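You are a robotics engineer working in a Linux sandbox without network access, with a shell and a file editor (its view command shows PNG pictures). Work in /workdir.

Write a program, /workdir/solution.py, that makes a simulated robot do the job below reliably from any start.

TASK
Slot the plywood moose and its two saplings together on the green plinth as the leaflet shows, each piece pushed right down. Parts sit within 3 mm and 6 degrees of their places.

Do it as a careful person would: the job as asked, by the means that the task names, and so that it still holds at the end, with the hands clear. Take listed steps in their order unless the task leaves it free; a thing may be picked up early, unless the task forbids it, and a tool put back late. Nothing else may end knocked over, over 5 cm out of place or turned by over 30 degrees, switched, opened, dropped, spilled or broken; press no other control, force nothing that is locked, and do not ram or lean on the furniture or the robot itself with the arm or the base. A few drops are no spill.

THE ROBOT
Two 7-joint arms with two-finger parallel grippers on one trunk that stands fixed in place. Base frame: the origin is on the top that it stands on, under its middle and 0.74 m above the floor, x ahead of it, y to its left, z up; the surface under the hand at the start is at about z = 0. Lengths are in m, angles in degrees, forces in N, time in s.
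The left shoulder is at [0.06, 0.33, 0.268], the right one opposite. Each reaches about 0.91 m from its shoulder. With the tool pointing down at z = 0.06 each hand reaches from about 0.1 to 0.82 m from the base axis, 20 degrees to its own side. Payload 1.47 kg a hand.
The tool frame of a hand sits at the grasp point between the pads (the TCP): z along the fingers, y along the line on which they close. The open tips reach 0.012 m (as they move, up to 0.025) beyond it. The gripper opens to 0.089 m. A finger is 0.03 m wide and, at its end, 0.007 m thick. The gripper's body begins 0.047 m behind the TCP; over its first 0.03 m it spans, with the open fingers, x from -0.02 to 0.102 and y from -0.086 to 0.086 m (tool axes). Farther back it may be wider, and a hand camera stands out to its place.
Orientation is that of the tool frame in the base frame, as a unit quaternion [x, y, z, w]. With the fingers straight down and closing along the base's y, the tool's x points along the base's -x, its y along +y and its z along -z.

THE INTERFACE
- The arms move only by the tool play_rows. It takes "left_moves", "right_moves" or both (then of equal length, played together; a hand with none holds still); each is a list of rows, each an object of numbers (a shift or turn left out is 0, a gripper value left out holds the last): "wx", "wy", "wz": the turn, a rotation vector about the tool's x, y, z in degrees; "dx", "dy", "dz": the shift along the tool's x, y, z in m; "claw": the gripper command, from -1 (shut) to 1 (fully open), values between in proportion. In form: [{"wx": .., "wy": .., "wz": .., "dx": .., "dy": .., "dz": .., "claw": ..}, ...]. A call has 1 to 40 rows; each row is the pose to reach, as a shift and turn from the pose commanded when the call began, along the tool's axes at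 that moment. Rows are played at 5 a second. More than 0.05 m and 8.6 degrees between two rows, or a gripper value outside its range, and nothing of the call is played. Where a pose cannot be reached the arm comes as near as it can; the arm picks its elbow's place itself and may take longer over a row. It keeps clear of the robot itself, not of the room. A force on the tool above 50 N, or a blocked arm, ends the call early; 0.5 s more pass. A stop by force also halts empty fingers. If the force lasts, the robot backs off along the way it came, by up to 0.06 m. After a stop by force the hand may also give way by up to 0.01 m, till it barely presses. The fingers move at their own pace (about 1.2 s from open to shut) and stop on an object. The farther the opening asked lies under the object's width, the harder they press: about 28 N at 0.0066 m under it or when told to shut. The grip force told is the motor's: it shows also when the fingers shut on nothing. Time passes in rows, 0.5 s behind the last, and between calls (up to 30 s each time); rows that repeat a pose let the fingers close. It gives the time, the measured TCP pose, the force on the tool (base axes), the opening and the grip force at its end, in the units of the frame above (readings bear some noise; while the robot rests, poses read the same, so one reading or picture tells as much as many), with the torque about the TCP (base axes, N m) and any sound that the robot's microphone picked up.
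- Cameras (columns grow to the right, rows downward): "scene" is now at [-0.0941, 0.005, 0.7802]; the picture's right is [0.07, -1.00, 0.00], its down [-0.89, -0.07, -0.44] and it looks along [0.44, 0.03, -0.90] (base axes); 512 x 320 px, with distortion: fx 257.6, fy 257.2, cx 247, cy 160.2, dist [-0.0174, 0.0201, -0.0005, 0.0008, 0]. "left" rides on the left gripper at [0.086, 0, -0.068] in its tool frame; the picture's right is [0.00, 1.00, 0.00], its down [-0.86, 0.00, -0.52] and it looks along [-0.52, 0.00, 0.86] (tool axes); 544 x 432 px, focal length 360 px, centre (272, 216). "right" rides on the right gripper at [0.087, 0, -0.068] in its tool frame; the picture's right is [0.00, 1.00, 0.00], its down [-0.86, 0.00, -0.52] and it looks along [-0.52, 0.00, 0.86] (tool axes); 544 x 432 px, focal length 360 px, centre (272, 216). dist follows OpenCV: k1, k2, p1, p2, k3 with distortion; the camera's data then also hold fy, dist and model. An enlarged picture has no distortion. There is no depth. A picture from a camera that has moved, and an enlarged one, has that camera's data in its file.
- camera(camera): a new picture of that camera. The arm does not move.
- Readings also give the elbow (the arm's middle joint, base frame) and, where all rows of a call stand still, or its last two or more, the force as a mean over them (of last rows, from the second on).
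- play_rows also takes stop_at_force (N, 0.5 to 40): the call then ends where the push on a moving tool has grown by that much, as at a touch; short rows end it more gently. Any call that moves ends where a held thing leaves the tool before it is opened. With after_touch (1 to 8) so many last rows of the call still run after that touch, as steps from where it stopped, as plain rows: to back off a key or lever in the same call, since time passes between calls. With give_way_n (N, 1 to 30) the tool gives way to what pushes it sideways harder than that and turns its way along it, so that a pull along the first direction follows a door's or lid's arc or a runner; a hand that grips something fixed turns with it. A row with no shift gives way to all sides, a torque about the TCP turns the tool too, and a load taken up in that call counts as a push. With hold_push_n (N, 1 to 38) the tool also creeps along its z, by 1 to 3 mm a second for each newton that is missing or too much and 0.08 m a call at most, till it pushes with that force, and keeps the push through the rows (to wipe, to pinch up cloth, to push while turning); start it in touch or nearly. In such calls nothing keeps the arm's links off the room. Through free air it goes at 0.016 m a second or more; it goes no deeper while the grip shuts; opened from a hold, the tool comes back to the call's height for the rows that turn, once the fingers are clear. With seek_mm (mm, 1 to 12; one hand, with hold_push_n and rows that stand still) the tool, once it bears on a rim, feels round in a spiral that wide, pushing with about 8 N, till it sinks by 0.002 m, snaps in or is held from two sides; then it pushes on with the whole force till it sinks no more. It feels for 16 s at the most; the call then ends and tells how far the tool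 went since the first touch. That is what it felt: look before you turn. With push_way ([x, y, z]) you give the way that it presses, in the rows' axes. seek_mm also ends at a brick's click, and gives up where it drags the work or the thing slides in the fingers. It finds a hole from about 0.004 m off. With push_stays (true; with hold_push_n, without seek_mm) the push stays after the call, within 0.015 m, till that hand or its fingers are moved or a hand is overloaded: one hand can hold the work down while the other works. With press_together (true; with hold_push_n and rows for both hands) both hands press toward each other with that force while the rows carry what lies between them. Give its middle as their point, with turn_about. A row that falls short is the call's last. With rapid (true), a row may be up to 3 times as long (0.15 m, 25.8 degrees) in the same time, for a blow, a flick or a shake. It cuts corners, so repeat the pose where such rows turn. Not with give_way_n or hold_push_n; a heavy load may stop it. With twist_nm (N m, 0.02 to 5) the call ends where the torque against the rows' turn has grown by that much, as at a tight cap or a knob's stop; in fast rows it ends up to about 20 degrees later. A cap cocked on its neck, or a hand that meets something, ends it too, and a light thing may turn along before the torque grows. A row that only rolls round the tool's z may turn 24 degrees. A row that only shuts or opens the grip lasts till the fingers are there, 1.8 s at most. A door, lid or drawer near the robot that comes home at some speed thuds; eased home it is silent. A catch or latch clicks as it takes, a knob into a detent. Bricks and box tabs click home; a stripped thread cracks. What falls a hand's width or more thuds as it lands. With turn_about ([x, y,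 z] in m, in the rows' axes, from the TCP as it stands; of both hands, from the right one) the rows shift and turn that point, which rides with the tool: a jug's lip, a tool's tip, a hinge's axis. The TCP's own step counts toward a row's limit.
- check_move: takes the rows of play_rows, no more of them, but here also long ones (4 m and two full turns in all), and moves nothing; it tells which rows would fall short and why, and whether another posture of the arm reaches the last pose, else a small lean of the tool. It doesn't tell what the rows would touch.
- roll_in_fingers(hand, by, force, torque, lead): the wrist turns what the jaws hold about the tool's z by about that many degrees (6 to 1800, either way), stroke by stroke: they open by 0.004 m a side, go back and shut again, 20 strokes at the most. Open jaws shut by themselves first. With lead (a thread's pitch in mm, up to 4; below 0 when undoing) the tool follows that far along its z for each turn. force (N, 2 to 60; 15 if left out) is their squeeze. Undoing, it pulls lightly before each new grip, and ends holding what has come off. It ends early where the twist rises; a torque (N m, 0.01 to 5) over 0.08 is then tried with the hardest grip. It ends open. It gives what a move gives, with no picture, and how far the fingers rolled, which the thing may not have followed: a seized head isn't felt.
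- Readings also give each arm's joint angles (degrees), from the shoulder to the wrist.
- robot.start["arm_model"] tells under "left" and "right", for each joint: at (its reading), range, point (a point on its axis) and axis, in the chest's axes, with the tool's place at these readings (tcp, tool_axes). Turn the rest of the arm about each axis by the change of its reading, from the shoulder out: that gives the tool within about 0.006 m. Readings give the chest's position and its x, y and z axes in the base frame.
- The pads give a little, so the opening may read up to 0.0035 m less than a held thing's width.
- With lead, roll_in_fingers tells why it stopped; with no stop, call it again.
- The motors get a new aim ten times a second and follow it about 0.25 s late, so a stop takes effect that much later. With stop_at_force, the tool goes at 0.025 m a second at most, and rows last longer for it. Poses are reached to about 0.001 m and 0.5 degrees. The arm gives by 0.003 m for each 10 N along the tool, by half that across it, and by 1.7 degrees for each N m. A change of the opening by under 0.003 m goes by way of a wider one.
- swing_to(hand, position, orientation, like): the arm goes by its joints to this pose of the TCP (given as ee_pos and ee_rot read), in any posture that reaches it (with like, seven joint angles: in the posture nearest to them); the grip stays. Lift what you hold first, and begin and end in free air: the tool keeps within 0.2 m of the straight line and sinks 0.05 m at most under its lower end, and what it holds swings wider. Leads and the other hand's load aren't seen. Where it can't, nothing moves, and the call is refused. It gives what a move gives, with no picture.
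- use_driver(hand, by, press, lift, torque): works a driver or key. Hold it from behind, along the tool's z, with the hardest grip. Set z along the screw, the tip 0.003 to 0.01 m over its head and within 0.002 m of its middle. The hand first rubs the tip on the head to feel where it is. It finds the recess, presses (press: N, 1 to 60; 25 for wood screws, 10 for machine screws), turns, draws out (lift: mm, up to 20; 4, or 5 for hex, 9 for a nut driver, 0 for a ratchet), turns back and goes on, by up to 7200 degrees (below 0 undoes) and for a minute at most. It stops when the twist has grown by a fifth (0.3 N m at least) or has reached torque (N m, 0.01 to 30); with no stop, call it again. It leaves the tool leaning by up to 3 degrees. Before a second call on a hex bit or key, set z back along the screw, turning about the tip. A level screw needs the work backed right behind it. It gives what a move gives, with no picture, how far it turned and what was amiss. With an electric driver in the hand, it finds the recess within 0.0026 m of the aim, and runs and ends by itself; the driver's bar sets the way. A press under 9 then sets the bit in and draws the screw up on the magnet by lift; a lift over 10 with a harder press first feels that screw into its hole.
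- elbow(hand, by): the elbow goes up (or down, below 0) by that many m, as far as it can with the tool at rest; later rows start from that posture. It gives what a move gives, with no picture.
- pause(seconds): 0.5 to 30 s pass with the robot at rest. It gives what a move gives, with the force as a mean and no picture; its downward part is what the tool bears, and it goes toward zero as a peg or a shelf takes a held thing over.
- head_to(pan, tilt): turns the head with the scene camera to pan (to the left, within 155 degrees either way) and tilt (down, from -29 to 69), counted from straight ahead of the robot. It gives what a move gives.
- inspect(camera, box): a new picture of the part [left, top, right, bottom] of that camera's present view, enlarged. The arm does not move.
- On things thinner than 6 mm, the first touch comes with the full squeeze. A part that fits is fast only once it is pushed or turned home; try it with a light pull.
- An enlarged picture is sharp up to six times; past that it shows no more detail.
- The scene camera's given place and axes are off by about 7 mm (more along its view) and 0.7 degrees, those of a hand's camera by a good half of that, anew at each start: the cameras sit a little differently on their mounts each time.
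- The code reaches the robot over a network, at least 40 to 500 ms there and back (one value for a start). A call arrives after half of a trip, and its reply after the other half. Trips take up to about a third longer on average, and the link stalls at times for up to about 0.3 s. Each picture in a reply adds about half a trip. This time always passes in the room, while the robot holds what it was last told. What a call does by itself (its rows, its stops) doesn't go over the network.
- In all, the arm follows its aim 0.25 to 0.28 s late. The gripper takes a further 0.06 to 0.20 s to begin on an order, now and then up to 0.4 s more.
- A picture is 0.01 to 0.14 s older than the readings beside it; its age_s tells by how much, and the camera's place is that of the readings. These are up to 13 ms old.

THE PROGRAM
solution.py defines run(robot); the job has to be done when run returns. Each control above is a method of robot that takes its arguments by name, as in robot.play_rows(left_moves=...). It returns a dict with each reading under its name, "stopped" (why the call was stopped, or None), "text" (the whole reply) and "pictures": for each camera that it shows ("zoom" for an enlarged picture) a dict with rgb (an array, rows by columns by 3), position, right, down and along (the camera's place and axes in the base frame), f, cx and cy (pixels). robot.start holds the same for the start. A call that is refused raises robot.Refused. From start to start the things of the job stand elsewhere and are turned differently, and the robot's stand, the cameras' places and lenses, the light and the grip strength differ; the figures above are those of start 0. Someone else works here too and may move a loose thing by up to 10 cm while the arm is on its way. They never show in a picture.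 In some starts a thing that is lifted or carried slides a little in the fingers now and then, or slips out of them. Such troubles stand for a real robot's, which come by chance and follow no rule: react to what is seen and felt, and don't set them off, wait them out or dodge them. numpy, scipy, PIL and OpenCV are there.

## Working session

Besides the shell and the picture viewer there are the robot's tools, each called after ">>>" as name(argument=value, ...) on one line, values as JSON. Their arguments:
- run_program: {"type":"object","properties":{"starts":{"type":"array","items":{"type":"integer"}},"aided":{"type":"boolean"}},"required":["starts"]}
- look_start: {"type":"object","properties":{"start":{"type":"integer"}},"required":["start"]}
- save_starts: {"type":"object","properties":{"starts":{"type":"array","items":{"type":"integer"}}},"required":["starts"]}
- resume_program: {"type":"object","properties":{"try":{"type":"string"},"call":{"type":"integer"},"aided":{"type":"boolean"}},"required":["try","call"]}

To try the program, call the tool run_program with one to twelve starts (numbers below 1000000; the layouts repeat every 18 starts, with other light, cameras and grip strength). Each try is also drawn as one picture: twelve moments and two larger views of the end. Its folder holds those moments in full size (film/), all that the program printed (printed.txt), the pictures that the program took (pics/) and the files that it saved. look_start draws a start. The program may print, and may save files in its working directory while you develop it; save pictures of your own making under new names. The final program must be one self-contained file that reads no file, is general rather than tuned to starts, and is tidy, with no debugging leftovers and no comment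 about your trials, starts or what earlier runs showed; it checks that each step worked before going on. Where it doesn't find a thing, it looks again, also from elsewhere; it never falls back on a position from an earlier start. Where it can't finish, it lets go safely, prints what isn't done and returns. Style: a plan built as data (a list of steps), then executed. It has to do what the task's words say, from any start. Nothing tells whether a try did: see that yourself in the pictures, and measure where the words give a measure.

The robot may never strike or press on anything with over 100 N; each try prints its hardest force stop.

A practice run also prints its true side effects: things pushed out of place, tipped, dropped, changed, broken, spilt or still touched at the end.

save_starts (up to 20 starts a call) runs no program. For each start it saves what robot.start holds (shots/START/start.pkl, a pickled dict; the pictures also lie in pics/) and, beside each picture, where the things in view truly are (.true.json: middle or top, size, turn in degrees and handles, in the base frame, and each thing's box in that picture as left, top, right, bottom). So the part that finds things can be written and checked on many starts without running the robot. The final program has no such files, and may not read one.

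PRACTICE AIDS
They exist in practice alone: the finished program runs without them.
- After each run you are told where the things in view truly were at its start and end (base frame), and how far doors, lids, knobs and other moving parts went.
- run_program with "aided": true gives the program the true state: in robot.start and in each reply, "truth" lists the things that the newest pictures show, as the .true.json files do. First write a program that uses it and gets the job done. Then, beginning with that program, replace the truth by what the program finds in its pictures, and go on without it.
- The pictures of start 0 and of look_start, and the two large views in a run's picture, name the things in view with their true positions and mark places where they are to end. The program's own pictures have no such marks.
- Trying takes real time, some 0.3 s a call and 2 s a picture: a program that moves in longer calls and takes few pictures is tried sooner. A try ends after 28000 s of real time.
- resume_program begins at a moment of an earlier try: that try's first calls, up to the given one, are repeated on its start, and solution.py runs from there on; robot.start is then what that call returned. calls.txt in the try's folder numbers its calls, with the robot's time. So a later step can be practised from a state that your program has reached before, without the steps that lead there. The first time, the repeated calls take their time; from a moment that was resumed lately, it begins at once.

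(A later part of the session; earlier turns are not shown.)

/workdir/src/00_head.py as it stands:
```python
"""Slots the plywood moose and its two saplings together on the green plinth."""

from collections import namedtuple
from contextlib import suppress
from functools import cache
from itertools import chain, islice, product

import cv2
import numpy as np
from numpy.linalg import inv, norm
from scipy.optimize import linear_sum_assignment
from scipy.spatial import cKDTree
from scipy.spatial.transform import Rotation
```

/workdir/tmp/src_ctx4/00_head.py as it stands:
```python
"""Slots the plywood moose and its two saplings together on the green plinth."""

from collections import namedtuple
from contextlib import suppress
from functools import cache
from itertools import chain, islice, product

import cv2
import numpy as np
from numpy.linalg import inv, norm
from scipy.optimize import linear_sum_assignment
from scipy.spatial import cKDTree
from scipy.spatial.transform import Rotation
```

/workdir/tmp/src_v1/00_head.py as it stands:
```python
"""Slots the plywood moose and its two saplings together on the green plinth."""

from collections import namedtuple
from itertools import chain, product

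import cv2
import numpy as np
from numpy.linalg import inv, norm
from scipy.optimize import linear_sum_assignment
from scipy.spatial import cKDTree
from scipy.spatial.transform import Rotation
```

View /workdir/runs/019_start17/film.png

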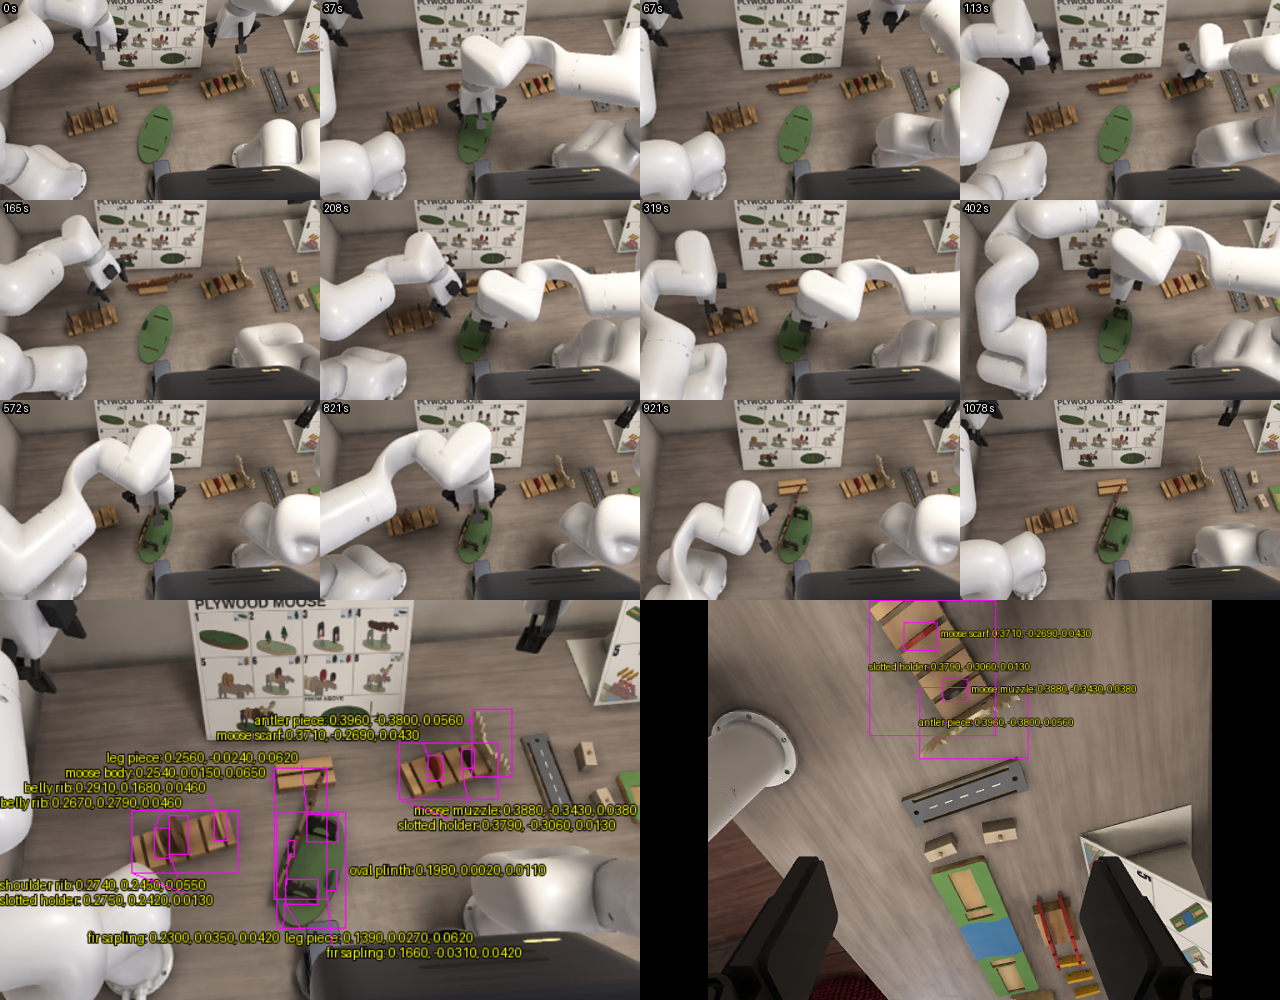

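```bash
cd /workdir; ls; ls src dev; wc -l src/*.py; cat dev/mk.sh
```

```text
dev
pics
runs
shots
solution.py
src
start0
tmp
dev:
dbg.py
devlib.py
drop.py
dropsim.py
dry.py
e1.py
e2.py
e3.py
e4.py
e5.py
evfind.py
evland.py
feas.py
kin0.py
layouts.py
lg.sh
lib0.py
mk.sh
mock.py
mont.py
ortho.py
setup.py
smoke.py

src:
00_head.py
10_geometry.py
20_kit.py
30_vision.py
35_search.py
40_hunt.py
50_arm.py
55_room.py
60_rig.py
70_scout.py
75_grips.py
80_build.py
    14 src/00_head.py
   153 src/10_geometry.py
    51 src/20_kit.py
   198 src/30_vision.py
   111 src/35_search.py
    95 src/40_hunt.py
   192 src/50_arm.py
   118 src/55_room.py
   143 src/60_rig.py
   215 src/70_scout.py
   106 src/75_grips.py
   501 src/80_build.py
  1897 total
#!/bin/bash
# mk.sh [extra files]: builds solution.py from src (+ extras)
cd /workdir; rm -f solution.py
for f in src/*.py "$@"; do cat $f >> solution.py; [ $f = src/00_head.py ] || printf '\n\n' >> solution.py; done
python3 - <<'P'
s=open('/workdir/solution.py').read().rstrip()+'\n'; open('/workdir/solution.py','w').write(s); compile(s,'s','exec')
P
```

```bash
cd /workdir; cat src/00_head.py src/10_geometry.py src/20_kit.py
```

```text
"""Slots the plywood moose and its two saplings together on the green plinth."""

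from collections import namedtuple
from contextlib import suppress
from functools import cache
from itertools import chain, islice, product

import cv2
import numpy as np
from numpy.linalg import inv, norm
from scipy.optimize import linear_sum_assignment
from scipy.spatial import cKDTree
from scipy.spatial.transform import Rotation

# ---------------------------------------------------------------- geometry

MM = 0.001
UP = np.array([0.0, 0.0, 1.0])


def pose(position=(0, 0, 0), turn=None):
    matrix = np.eye(4)
    matrix[:3, 3] = position
    if turn is not None:
        matrix[:3, :3] = turn
    return matrix


def turn(axis, degrees):
    return Rotation.from_euler(axis, degrees, degrees=True).as_matrix()


def upright(x, y, z, yaw):
    return pose((x, y, z), turn("z", yaw))


def nudge(step):
    """The pose of a small step: a shift in metres, then a rotation vector in radians."""
    return pose(step[:3], Rotation.from_rotvec(step[3:]).as_matrix())


def step_between(first, second):
    """The step that leads from one pose to another, in the axes of the first."""
    change = inv(first) @ second
    return np.r_[change[:3, 3], Rotation.from_matrix(change[:3, :3]).as_rotvec()]


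def gap_between(first, second):
    """How far two poses are apart: metres and degrees."""
    step = step_between(first, second)
    return norm(step[:3]), np.degrees(norm(step[3:]))


def moved(matrix, points):
    return np.asarray(points) @ matrix[:3, :3].T + matrix[:3, 3]


def shifted(matrix, shift):
    return pose(matrix[:3, 3] + shift, matrix[:3, :3])


def yaw_of(matrix):
    return np.degrees(np.arctan2(matrix[1, 0], matrix[0, 0]))


def unit(vectors):
    return vectors / np.maximum(norm(vectors, axis=-1, keepdims=True), 1e-12)


class Shape:
    """A prism: closed loops in an x-z plane (mm; the outline, then holes), thick along y, then laid in place."""

    def __init__(self, loops, thickness, colour=None, spacing=1.5, laid=np.eye(4)):
        self.half, self.colour, self.unlaid = thickness * MM / 2, colour, inv(laid)
        self.loops = [self._wound(np.array(loop, float) * MM, hole=k > 0) for k, loop in enumerate(loops)]
        self.starts = np.vstack(self.loops)
        self.ends = np.vstack([np.roll(loop, -1, axis=0) for loop in self.loops])
        self.low, self.high = self.starts.min(axis=0), self.starts.max(axis=0)
        self.corners = moved(laid, [(x, y, z) for x, z in self.loops[0] for y in (-self.half, self.half)])
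        samples = np.array([sample for loop in self.loops for sample in self._edges(loop, spacing * MM)])
        points, self.tangents, self.face_a, self.face_b = samples.transpose(1, 0, 2) @ laid[:3, :3].T
        self.points = points + laid[:3, 3] + 0.003 * MM * (self.face_a + self.face_b)
        bend = np.sum(self.face_a * self.face_b, axis=1)
        self.sharp, square = bend < 0.7, np.abs(bend) < 0.01
        rim, faces = self.points[square][::2], np.array([self.face_a[square][::2], self.face_b[square][::2]])
        self.skin, self.skin_normals = np.vstack(rim - 2.5 * MM * faces[::-1]), np.vstack(faces)
        self.rim = np.vstack([np.linspace(start, end, int(norm(end - start) / (2.5 * MM)) + 1, endpoint=False)
                              for start, end in zip(self.starts, self.ends)])
        self.walls, self.inner = self._surface(4 * MM)
        across = np.array([0, self.half, 0])
        self.cloud = moved(laid, np.vstack([self.walls, self.inner + across, self.inner - across]))
        self.middle = self.inner.mean(axis=0)

    @staticmethod
    def _wound(loop, hole):
        after = np.roll(loop, -1, axis=0)
        clockwise = np.sum(loop[:, 0] * after[:, 1] - loop[:, 1] * after[:, 0]) < 0
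        return loop if clockwise == hole else loop[::-1]

    def _edges(self, loop, spacing):
        """Points on the prism's edges, each with its tangent and the normals of its two faces."""
        def spread(length):
            count = max(1, round(length / spacing))
            return (np.arange(count) + 0.5) / count * length

        starts = np.insert(loop, 1, 0.0, axis=1)
        sides = np.roll(starts, -1, axis=0) - starts
        across = np.array([0.0, 1.0, 0.0])
        normals = np.cross(across, unit(sides))
        for k, (start, side) in enumerate(zip(starts, sides)):
            for face in (across, -across):
                for distance in spread(norm(side)):
                    yield start + unit(side) * distance + face * self.half, unit(side), normals[k], face
            for distance in spread(2 * self.half):
                yield start + across * (distance - self.half), across, normals[k], normals[k - 1]

    def _surface(self, spacing):
        """Points all over the prism's walls, and all over its middle plane."""
        outline = (self.loops[0] / MM).astype(np.float32)
        grid = product(*(np.arange(low + spacing / 2, high, spacing) for low, high in zip(self.low, self.high)))
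        levels = np.linspace(-self.half, self.half, int(2 * self.half / spacing) + 2)
        return (np.array([(x, y, z) for x, z in self.rim for y in levels]),
                np.array([(x, 0, z) for x, z in grid if cv2.pointPolygonTest(outline, (x / MM, z / MM), False) > 0]))

    def spaced(self, count):
        """So many points that are spread evenly over the edges."""
        chosen, gaps = [], norm(self.points, axis=1)
        for _ in range(count):
            chosen.append(self.points[gaps.argmax()])
            gaps = np.minimum(gaps if len(chosen) > 1 else np.inf, norm(self.points - chosen[-1], axis=1))
        return np.array(chosen)

    def hides(self, eye, points):
        """Whether the sight line to each point passes through the prism (all in the shape's axes)."""
        eye = moved(self.unlaid, eye)
        rays = moved(self.unlaid, points) - eye
        rays[np.abs(rays) < 1e-9] = 1e-9
        low = np.array([self.low[0], -self.half, self.low[1]]) + 0.05 * MM
        high = np.array([self.high[0], self.half, self.high[1]]) - 0.05 * MM
        first, second = (low - eye) / rays, (high - eye) / rays
        enter = np.maximum(np.minimum(first, second).max(axis=1), 0)
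        leave = np.minimum(np.maximum(first, second).min(axis=1), 1 - 0.5 * MM / norm(rays, axis=1))
        hidden = enter < leave
        if hidden.any():
            ray = rays[hidden][:, None, ::2]
            side, start = self.ends - self.starts, self.starts - eye[::2]
            cross = ray[..., 0] * side[:, 1] - ray[..., 1] * side[:, 0]
            cross[np.abs(cross) < 1e-15] = 1e-15
            on_ray = (start[:, 0] * side[:, 1] - start[:, 1] * side[:, 0]) / cross
            on_side = (start[:, 0] * ray[..., 1] - start[:, 1] * ray[..., 0]) / cross
            beyond = (on_side >= 0) & (on_side < 1) & (on_ray > enter[hidden, None])
            begins_inside = beyond.sum(axis=1) % 2 == 1
            hidden[hidden] = begins_inside | (beyond & (on_ray < leave[hidden, None])).any(axis=1)
        return hidden


def rectangle(x, z, width, height):
    return [(x + dx * width / 2, z + dz * height / 2) for dx, dz in ((-1, -1), (1, -1), (1, 1), (-1, 1))]


def ellipse(half_width, half_height, corners):
    angles = np.linspace(0, 2 * np.pi, corners, endpoint=False)
    return np.c_[half_width * np.cos(angles), half_height * np.sin(angles)]


def mirrored(right_half):
    return list(right_half) + [(-x, z) for x, z in reversed(right_half) if x != 0]
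# ---------------------------------------------------------------- the kit (outlines in mm)

PLY, SLOT = 6.0, 6.6
GREEN, DARK_GREEN, RED, BLACK = (89, 106, 69), (44, 59, 39), (127, 42, 36), (45, 36, 30)
BROWN, TAN, CREAM, BEECH = (88, 56, 39), (150, 106, 66), (170, 143, 113), (125, 93, 65)


def notch(x, mouth, floor):
    """The corners of a slot with a lead-in, from its left lip to its right."""
    throat = mouth + 3.5 * np.sign(floor - mouth)
    side = [(SLOT / 2 + 2.5, mouth), (SLOT / 2, throat), (SLOT / 2, floor)]
    return [(x - dx, z) for dx, z in side] + [(x + dx, z) for dx, z in reversed(side)]


def oval(width, height, slot_depth, colour):
    side = np.array([(0.547, 0), (0.78, 0.107), (0.928, 0.248), (0.997, 0.419), (0.975, 0.595), (0.864, 0.76),
                     (0.678, 0.887), (0.402, 0.972), (0, 1)]) * (width / 2, height)
    return Shape([mirrored(notch(0, 0, slot_depth)[3:] + side.tolist())], PLY, colour)


def comb(length, width, slots, laid=np.eye(4)):
    cuts = [(x + dx, z) for x in slots for dx, z in ((-3.6, 26), (-3.6, 12), (3.6, 12), (3.6, 26))]
    outline = [(-length / 2, 0), (-length / 2, 26)] + cuts + [(length / 2, 26), (length / 2, 0)]
    return Shape([outline], width, BEECH, spacing=3, laid=laid)


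PIECES = {
    "sapling": Shape([mirrored([(10, 0), (12, 2), (12, 12), (5, 13), (5, 18), (21, 18), (10.5, 32), (16, 32),
                                (7, 45), (11, 45), (0, 63)])], PLY, DARK_GREEN),
    "leg": Shape([mirrored([(0, 60), (9, 57), (15, 45), (17, 17), (15, 2), (17, 0), (27, 0), (29, 2), (29, 17),
                            (27, 40), (29, 72), (26, 93), (16, 104)] + notch(0, 104, 86)[:2:-1])], PLY, BLACK),
    "body": Shape([[(-89, 38), (-70, 52), (-50, 54), *notch(-32, 54, 38), *notch(0, 54.5, 38), (9.5, 55.5),
                    (23, 64.5), *notch(32, 65.3, 48), (60, 70), *notch(92, 73.7, 58), (101.5, 74), (114.5, 86),
                    *notch(124, 86, 68), (133, 86), (148, 75), *notch(158, 74, 58), (176, 70), (182, 58), (180, 46),
                    (172, 40), (156, 42), (136, 46), (122, 38), (118, 17), (112, 20), (109.5, 37), (102, 38),
                    (84, 30), (78, 8), (75, 0), *notch(64, 0, 16)[::-1], *notch(-64, 0, 16)[::-1], (-75, 0),
                    (-80, 8), (-82, 26), (-87, 32)]], PLY, BROWN),
    "belly rib": oval(54, 68, 34, TAN),
    "shoulder rib": oval(72, 86, 50, BROWN),
    "scarf": oval(46, 62, 28, RED),
    "muzzle": oval(36, 52, 20, BLACK),
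    "antlers": Shape([mirrored(notch(0, 0, 16)[3:] + [
        (15, 0), (16, 14), (33.5, 17), (38, 25), (17, 28), (17, 34), (58, 42), (72, 54), (78, 76), (68, 64),
        (66, 84), (57, 68), (52, 88), (45, 68), (37, 82), (33, 58), (24, 66), (19, 52)])], PLY, CREAM),
}
PLINTH = Shape([[*ellipse(118, 58, 32)], rectangle(64, 0, SLOT, 58.6), rectangle(-64, 0, SLOT, 58.6),
                rectangle(16, 43, 24.6, SLOT), rectangle(-16, -43, 24.6, SLOT)], 22, GREEN,
               laid=pose((0, 0, 11 * MM), turn("x", -90)))
RACK_SLOTS = (-76, -38, 0, 38, 76)
RACK = comb(190, 74, RACK_SLOTS)
BODY_HOLDER = comb(60, 116, [0], laid=upright(0, 0, 0, 90))
```

```bash
cd /workdir; cat src/30_vision.py src/35_search.py src/40_hunt.py
```

```text
# ---------------------------------------------------------------- fitting shapes to pictures

SHADOW_HEIGHT = 4 * MM


class Lens:
    """A hand camera: the correction to its stated place and axes, and its colour cast, found by calibration."""

    def __init__(self):
        self.correction, self.cast = np.eye(4), np.zeros(3)


class View:
    """One picture, with the camera that took it and the things that may stand in its way."""

    def __init__(self, picture, eye, lens, blockers=()):
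        left, _, right = np.linalg.svd(np.c_[picture["right"], picture["down"], picture["along"]])
        self.stated = pose(eye, left @ right)
        self.lens, self.blockers = lens, list(blockers)
        self.focal = picture["f"]
        self.centre = np.array([picture["cx"], picture["cy"]]) - 0.5
        self.rgb = picture["rgb"].astype(np.float32)
        self.tones = cv2.GaussianBlur(self.rgb, (0, 0), 0.7)
        self.size = np.array(self.rgb.shape[1::-1])

    @property
    def camera(self):
        return self.stated @ self.lens.correction

    def project(self, points):
        """Pixels and depths of points."""
        local = moved(inv(self.camera), points)
        depth = np.maximum(local[..., 2], 1e-3)
        return self.centre + self.focal * local[..., :2] / depth[..., None], depth

    def contains(self, pixels, margin=2):
        return np.all((pixels > margin) & (pixels < self.size - 1 - margin), axis=-1)

    def sees(self, points, scene):
        pixels, depth = self.project(points)
        seen = self.contains(pixels) & (depth > 0.02)
        for part in list(scene) + self.blockers:
            back = inv(part.pose)
            seen[seen] = ~part.shape.hides(moved(back, self.camera[:3, 3]), moved(back, points[seen]))
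        return seen


class Part:
    """A shape at a pose, and the part that it stands in."""

    def __init__(self, name, shape, place=None):
        self.name, self.shape, self.pose, self.support = name, shape, place, None

    @property
    def corners(self):
        return moved(self.pose, self.shape.corners)

    @property
    def cloud(self):
        return moved(self.pose, self.shape.cloud)

    @property
    def middle(self):
        return moved(self.pose, self.shape.middle)

    @property
    def is_loose(self):
        return self.name in PIECES and self.support is None


def hidden_share(eye, points, parts):
    """The share of the points that the parts hide from an eye."""
    hidden = [part.shape.hides(moved(inv(part.pose), eye), moved(inv(part.pose), points)) for part in parts]
    return float(np.any(hidden, axis=0).mean())


def sample(image, pixels):
    """The image's values at any array of pixel positions."""
    flat = pixels.reshape(-1, 2).astype(np.float32)
    grid = np.pad(flat, ((0, -len(flat) % 512 + 512), (0, 0))).reshape(-1, 512, 2)
    values = cv2.remap(image, grid, None, cv2.INTER_LINEAR, borderMode=cv2.BORDER_REPLICATE)
    return values.reshape(grid.shape[0] * 512, -1)[:len(flat)].reshape(*pixels.shape[:-1], -1)


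def visible_edges(view, parts, scene):
    """Points and tangents of the parts' outlines and sharp edges that the view should show."""
    points, tangents = [], []
    for part in parts:
        shape = part.shape
        sight = unit(moved(inv(part.pose), view.camera[:3, 3]) - shape.points)
        first, second = np.sum(sight * shape.face_a, axis=1), np.sum(sight * shape.face_b, axis=1)
        outline = first * second < 0
        crease = shape.sharp & (first > 0) & (second > 0)
        keep = (outline | crease) & (np.abs(np.sum(sight * shape.tangents, axis=1)) < 0.97)
        points.append(moved(part.pose, shape.points[keep]))
        tangents.append(shape.tangents[keep] @ part.pose[:3, :3].T)
    points, tangents = np.vstack(points), np.vstack(tangents)
    seen = points[:, 2] > SHADOW_HEIGHT
    seen[seen] = view.sees(points[seen], list(parts) + [other for other in scene if other not in parts])
    return points[seen], tangents[seen]


def edge_profiles(view, points, tangents, reach):
    """Each point's pixel and edge normal, and along that normal the colour change and contrast."""
    pixels, _ = view.project(points)
    along = unit(view.project(points + tangents * 0.1 * MM)[0] - pixels)
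    normals = along[:, ::-1] * (1, -1)
    across = np.arange(-reach - 1, reach + 2)[None, :, None, None] * normals[:, None, None]
    aside = np.array([-2.0, -1.0, 0.0, 1.0, 2.0])[None, None, :, None] * along[:, None, None]
    tones = sample(view.tones, pixels[:, None, None] + across + aside).mean(axis=2)
    change = norm(tones[:, 2:] - tones[:, :-2], axis=-1)
    return pixels, normals, change, change / (tones[:, 1:-1].mean(axis=-1) + 25)


def pixels_per_metre(view, points):
    return view.focal / np.median(view.project(points)[1])


def match_edges(view, points, tangents, reach):
    """For each point: the normal, the signed pixels to the edge found within reach (m), its weight."""
    span = int(np.clip(np.ceil(reach * pixels_per_metre(view, points)), 2, 40)) + 1
    _, normals, change, contrast = edge_profiles(view, points, tangents, span)
    before, here, after, contrast = change[:, :-2], change[:, 1:-1], change[:, 2:], contrast[:, 1:-1]
    offsets = np.arange(-span + 1, span)
    weights = ((here >= before) & (here > after) & (contrast > 0.03)) * contrast / (contrast + 0.15)
    best = (weights * np.exp(-(offsets / span) ** 2)).argmax(axis=1)
    before, here, after, weights = (table[np.arange(len(points)), best] for table in (before, here, after, weights))
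    fraction = 0.5 * (after - before) / np.maximum(2 * here - before - after, 1e-6)
    return normals, offsets[best] + np.clip(fraction, -0.5, 0.5), weights


def pixel_slopes(view, points, normals, frame):
    """How fast each point's pixel moves along its normal as the points step in the given frame."""
    camera = view.camera
    x, y, z = moved(inv(camera), points).T
    pull = np.c_[normals[:, 0], normals[:, 1], -(normals[:, 0] * x + normals[:, 1] * y) / z]
    pull = (view.focal * pull / z[:, None]) @ camera[:3, :3].T @ frame[:3, :3]
    return np.c_[pull, np.cross(moved(inv(frame), points), pull)]


def carry(parts, old, new):
    """Moves parts along with a frame that goes from old to new."""
    change = new @ inv(old)
    for part in parts:
        part.pose = change @ part.pose


def spread(shift, degrees):
    """Standard deviations of a pose, from millimetres and degrees along and about x, y, z."""
    return np.maximum(np.r_[np.broadcast_to(shift, 3) * MM, np.radians(np.broadcast_to(degrees, 3))], 1e-6)


def fit(parts, views, scene, doubt, reaches=(2.0, 1.0, 0.5, 0.3), expected=None, lenses=()):
    """Moves parts as one, in the axes of the first, until their edges lie on those in the views.

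    doubt tells how far they may be from the expected pose. Lenses given are calibrated too.
    """
    lead = parts[0]
    expected = lead.pose.copy() if expected is None else expected
    stiffness = np.concatenate([doubt] + [spread(4, 0.6)] * len(lenses)) ** -2.0
    for reach in reaches:
        edges = [visible_edges(view, parts, scene) for view in views]
        began = lead.pose.copy()
        for _ in range(3):
            strain = [step_between(expected, lead.pose)]
            strain += [step_between(np.eye(4), lens.correction) for lens in lenses]
            normal, pull = np.diag(stiffness), -stiffness * np.concatenate(strain)
            change = lead.pose @ inv(began)
            for view, (points, tangents) in zip(views, edges):
                if len(points) < 5:
                    continue
                points, tangents = moved(change, points), tangents @ change[:3, :3].T
                normals, offsets, weights = match_edges(view, points, tangents, reach * MM)
                slopes = np.zeros((len(points), len(stiffness)))
                slopes[:, :6] = pixel_slopes(view, points, normals, lead.pose)
                if view.lens in lenses:
                    first = 6 + 6 * lenses.index(view.lens)
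                    slopes[:, first:first + 6] = -pixel_slopes(view, points, normals, view.camera)
                scale = max(0.4, 0.35 * reach * MM * pixels_per_metre(view, points))
                weights = weights / (1 + (offsets / scale) ** 2) ** 2 / (2 * scale) ** 2
                normal += slopes.T @ (slopes * weights[:, None])
                pull += slopes.T @ (weights * offsets)
            step = np.linalg.solve(normal, pull)
            carry(parts, lead.pose, lead.pose @ nudge(step[:6]))
            for lens, lens_step in zip(lenses, step[6:].reshape(-1, 6)):
                lens.correction = lens.correction @ nudge(lens_step)


def agreement(parts, views, scene, slack=0.5 * MM):
    """The share of the parts' visible edges that the views show in their places."""
    hits = []
    for view in views:
        points, tangents = visible_edges(view, parts, scene)
        if len(points) >= 5:
            _, offsets, weights = match_edges(view, points, tangents, slack)
            hits.append((weights > 0.2) & (np.abs(offsets) < max(0.8, slack * pixels_per_metre(view, points))))
    hits = np.concatenate(hits) if hits else []
    return float(np.mean(hits)) if len(hits) >= 20 else 0.0
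# ---------------------------------------------------------------- recognising shapes

TABLE = np.array([(0.0, -0.7), (0.6, 0.8)])
FINE = (3, 2, 1, 0.5, 0.3)


def tint(colours):
    """Colours as logarithms: red over green, blue over green, and brightness."""
    red, green, blue = np.moveaxis(np.log(np.asarray(colours, np.float32) + 8), -1, 0)
    return np.stack([red - green, blue - green, (red + green + blue) / 3], axis=-1)


def tint_match(tints, wanted):
    slack = np.array([0.1 + 0.25 * abs(wanted[0] - 0.2), 0.12, 0.6])
    return 1 / (1 + np.sum(((tints - wanted) / slack) ** 2, axis=-1) ** 2 / 4)


def colour_match(view, colours, paint):
    """From 0 to 1: how well colours in a view fit a paint."""
    return tint_match(tint(colours) - view.lens.cast, tint(paint))


def skin_colours(view, part, scene):
    """The colours that the view shows where the part's surface should be."""
    shape = part.shape
    facing = np.sum(unit(moved(inv(part.pose), view.camera[:3, 3]) - shape.skin) * shape.skin_normals, axis=1)
    points = moved(part.pose, shape.skin[facing > 0.35])
    points = points[view.sees(points, [part] + [other for other in scene if other is not part])]
    return sample(view.tones, view.project(points)[0]) if len(points) else np.zeros((0, 3))


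def likeness(parts, views, scene):
    """From 0 to 1: how well the views show the parts in their places; very good edges make up for glare on the paint."""
    scene = list(parts) + [other for other in scene if other not in parts]
    matches = np.concatenate([colour_match(view, skin_colours(view, part, scene), part.shape.colour)
                              for view in views for part in parts])
    edges = agreement(parts, views, scene)
    return edges * max(float(np.mean(matches)), edges ** 4) if len(matches) >= 10 else 0.0


def edge_field(colours, softness):
    """The edges in an image as complex numbers: their strength (0 to 1), turned by twice their normal's angle."""
    levels = np.log(colours + 25)
    edges = np.sum((cv2.Sobel(levels, cv2.CV_32F, 1, 0) + 1j * cv2.Sobel(levels, cv2.CV_32F, 0, 1)) ** 2, axis=-1)
    return edges / (np.abs(edges) + softness ** 2)


def level_map(view, height, area, cell, paint):
    """A level plane as the view shows it, on a grid: edge strength by doubled direction, and colour match."""
    x, y = np.meshgrid(*(np.arange(low, high, cell / 2) for low, high in area.T))
    pixels, depth = view.project(np.dstack([x, y, np.full_like(x, height)]))
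    blurred = cv2.GaussianBlur(view.rgb, (0, 0), max(0.5, 0.3 * cell * view.focal / np.median(depth)))
    colours = cv2.remap(blurred, pixels.astype(np.float32), None, cv2.INTER_LINEAR)
    edges = edge_field(colours, 0.5)
    layers = np.dstack([edges.real, edges.imag, colour_match(view, colours, paint)])
    return cv2.GaussianBlur((layers * view.contains(pixels, 4)[..., None]).astype(np.float32), (0, 0), 1.3)[::2, ::2]


def search(view, shape, area, posture=np.eye(4), cell=3 * MM, sweep=180, count=4):
    """Likely poses of a shape that rests on the table in a posture, by the edges and colour of its top face."""
    points, skin = moved(posture, shape.points), moved(posture, shape.skin)
    tangents, height = shape.tangents @ posture[:3, :3].T, points[:, 2].max()
    top = (points[:, 2] > height - 0.1 * MM) & (np.abs(tangents[:, 2]) < 0.1)
    points, tangents, skin = (a @ (1, 1j, 0) for a in (points[top], tangents[top], skin[skin[:, 2] > height - 0.1 * MM]))
    radius = int(np.abs(points).max() / cell) + 2
    grid = np.stack(np.meshgrid(*np.linspace(*area, 40).T, height), axis=-1).reshape(-1, 3)
    shown = grid[view.sees(grid, []), :2]
    if not len(shown):
        return []
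    area = np.array([shown.min(axis=0), shown.max(axis=0)]) + np.array([[-1], [1]]) * (radius + 5) * cell
    layers = level_map(view, height, area, cell, shape.colour)
    yaws = np.linspace(0, sweep, int(np.radians(sweep) * radius / 1.6) + 1, endpoint=False)
    scores = []
    for spin in np.exp(1j * np.radians(yaws)):
        stamp = np.zeros((2 * radius + 1, 2 * radius + 1, 3), np.float32)
        normals = -(tangents * spin) ** 2
        for layer, (spots, values) in enumerate(((points, normals.real), (points, normals.imag), (skin, 0.4))):
            cells = np.rint(spots * spin / cell + radius * (1 + 1j))
            np.add.at(stamp, (cells.imag.astype(int), cells.real.astype(int), layer), values / len(spots))
        scores.append(cv2.matchTemplate(layers, stamp, cv2.TM_CCORR))
    scores, poses = np.array(scores), []
    for _ in range(count):
        k, row, column = np.unravel_index(scores.argmax(), scores.shape)
        poses.append(upright(*(area[0] + cell * (radius + np.array([column, row]))), 0, yaws[k]) @ posture)
        scores[:, max(row - 6, 0):row + 7, max(column - 6, 0):column + 7] = -1
    return poses


def best_fit(parts, starts, views, scene, doubt, reaches=FINE, floor=0.25):
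    """Fits parts from several starting poses of the first, keeps the best and gives its likeness.

    Where none is above the floor, the parts stay where they were.
    """
    lead, trials = parts[0], [(floor, parts[0].pose)]
    for start in starts:
        carry(parts, lead.pose, start)
        fit(parts, views, scene, doubt, reaches)
        trials.append((likeness(parts, views, scene), lead.pose))
    score, best = max(trials, key=lambda trial: trial[0])
    carry(parts, lead.pose, best)
    return score if score > floor else 0.0


def track(parts, start, views, scene, doubt):
    """Fits parts that should be near a pose, and from all around it if that fit is not good; gives the likeness."""
    score = best_fit(parts, [start], views, scene, doubt)
    if score > (0.65 if len(parts) == 1 else 0.42):
        return score
    steps = np.diag(doubt)[doubt > spread(2, 2)]
    starts = [start @ nudge(factor * step) for step in steps for factor in (1.2, -1.2, 2.5, -2.5)]
    return best_fit(parts, starts, views, scene, doubt, floor=max(score, 0.22) + 0.07) or score
# ---------------------------------------------------------------- finding a piece in any pose


class Clues:
    """What one view shows of a paint, and of edges, that the known things do not account for."""

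    def __init__(self, view, paint, scene):
        self.view, size, tints = view, view.size[::-1], tint(view.tones) - view.lens.cast
        depths, explained = np.full(size, 9, np.float32), tint_match(tints, np.median(tints, axis=(0, 1)))
        for part in scene + view.blockers:
            pixels, depth = view.project(part.cloud)
            inside, own = view.contains(pixels, 0), np.full(size, 9, np.float32)
            np.minimum.at(own, tuple(np.rint(pixels[inside]).astype(int).T[::-1]), depth[inside])
            dot = np.ones((int(np.clip(5 * MM * view.focal / np.median(depth), 3, 40)),) * 2)
            own = cv2.morphologyEx(own, cv2.MORPH_OPEN, dot)
            explained[own < depths] = tint_match(tints[own < depths], tint(part.shape.colour or BLACK))
            depths = np.minimum(depths, own)
        colour = tint_match(tints, tint(paint)) - explained
        edges, unknown = edge_field(view.tones, 0.4), np.ones(size, np.uint8)
        for pixel in np.rint(view.project(visible_edges(view, scene, [])[0])[0]).astype(int).tolist():
            cv2.circle(unknown, pixel, 2, 0, -1)
        self.layers = np.dstack([edges.real * unknown, edges.imag * unknown, colour, depths]).astype(np.float32)
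        self.blurred = self.layers.copy()

    def blur(self, pixels):
        self.blurred[..., :3] = cv2.GaussianBlur(self.layers[..., :3], (0, 0), pixels) * (pixels, pixels, 1)

    def read(self, points):
        """The pixels of points and the clues there; there are none where the points are out of sight."""
        pixels, depth = self.view.project(points)
        values = sample(self.blurred, pixels)
        return pixels, values * (self.view.contains(pixels) & (depth < values[..., 3] + 3 * MM))[..., None]

    def support(self, rim, ahead, face):
        """How well each of many outlines (points, points just ahead of them, points within) fits the clues."""
        pixels, values = self.read(rim)
        along = unit(self.view.project(ahead)[0] - pixels) @ (1, -1j)
        edges = -np.real((values[..., 0] + 1j * values[..., 1]) * along ** 2)
        return edges.mean(axis=1) + 0.5 * self.read(face)[1][..., 2].mean(axis=1)


def patches(clues, box, reach):
    """The spots in a box that look most like the paint: a group around each of the few clearest."""
    for clue in clues:
        clue.blur(3)
    spots = np.stack(np.meshgrid(*(np.arange(low, high, 7 * MM) for low, high in box.T)), axis=-1).reshape(-1, 3)
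    strengths = sum(clue.read(spots)[1][:, 2] for clue in clues)
    spots, groups = spots[np.argsort(-strengths)[:np.sum(strengths > 0.3 * strengths.max())]], []
    while len(spots) and len(groups) < 4:
        is_near = norm(spots - spots[0], axis=1) < reach
        groups.append(spots[is_near][:int(4000 * reach)])
        spots = spots[~is_near]
    return groups


def evolve(shape, clues, spots, dice):
    """Poses of a piece that fit the clues, the best first: random poses at some spots, improved by random steps."""
    middle, chosen = shape.middle, np.linspace(0, len(shape.rim) - 2, 48).astype(int)
    rim = np.insert(shape.rim, 1, 0.0, axis=1) - middle
    face = dice.permutation(shape.inner)[:24] - middle
    model = np.vstack([rim[chosen], rim[chosen + 1], face])

    def rate(turns, places, blur):
        points = model @ turns.as_matrix().transpose(0, 2, 1) + places[:, None]
        lift = np.maximum(0, 2 * MM - points[..., 2].min(axis=1))[:, None] * UP
        points = np.split((points + lift[:, None]).astype(np.float32), (48, 96), axis=1)
        for clue in clues:
            clue.blur(blur)
        return sum(clue.support(*points) for clue in clues), places + lift

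    tilts = 90 + 180 * dice.integers(2, size=12000) + dice.normal(size=12000) * dice.choice((5, 30, 90), 12000)
    turns = Rotation.from_euler("yxz", np.c_[dice.uniform(0, 360, 12000), tilts, dice.uniform(0, 360, 12000)], degrees=True)
    places = dice.choice(spots, 12000) - turns.apply(dice.choice(face, 12000) * dice.random((12000, 1)))
    scores, places = rate(turns, places, 3)
    for keep, stride in zip(np.geomspace(500, 60, 14).astype(int), np.geomspace(1, 0.15, 14)):
        best = np.repeat(np.argsort(-scores)[:keep], 6000 // (keep + 150))
        steps = dice.normal(size=(len(best), 6)) * stride * dice.random((len(best), 1)) * np.r_[0, np.diff(best) == 0][:, None]
        turns = Rotation.from_rotvec(steps[:, 3:] * 0.012 / norm(rim, axis=1).max()) * turns[best]
        scores, places = rate(turns, places[best] + 0.008 * steps[:, :3], 1 + 3 * stride)
        best = scores.reshape(keep, -1).argmax(axis=1) + np.arange(keep) * (len(best) // keep)
        turns, places, scores = turns[best], places[best], scores[best]
    return [pose(places[k], turns[k].as_matrix()) @ pose(-middle) for k in np.argsort(-scores)]


def hunt(shape, views, scene, box, dice, is_possible):
    """Likely poses of a piece that is somewhere in a box."""
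    clues, poses = [Clues(view, shape.colour, scene) for view in views], []

    def is_new(place):
        return all(norm(moved(place, shape.corners) - moved(other, shape.corners), axis=1).max() > 6 * MM for other in poses)

    for rank, spots in enumerate(patches(clues, box, 0.02 + 0.5 * norm(shape.high - shape.low))):
        for place in islice(filter(is_new, filter(is_possible, evolve(shape, clues, spots, dice))), 4 if rank else 10):
            poses.append(place)
    return poses
```

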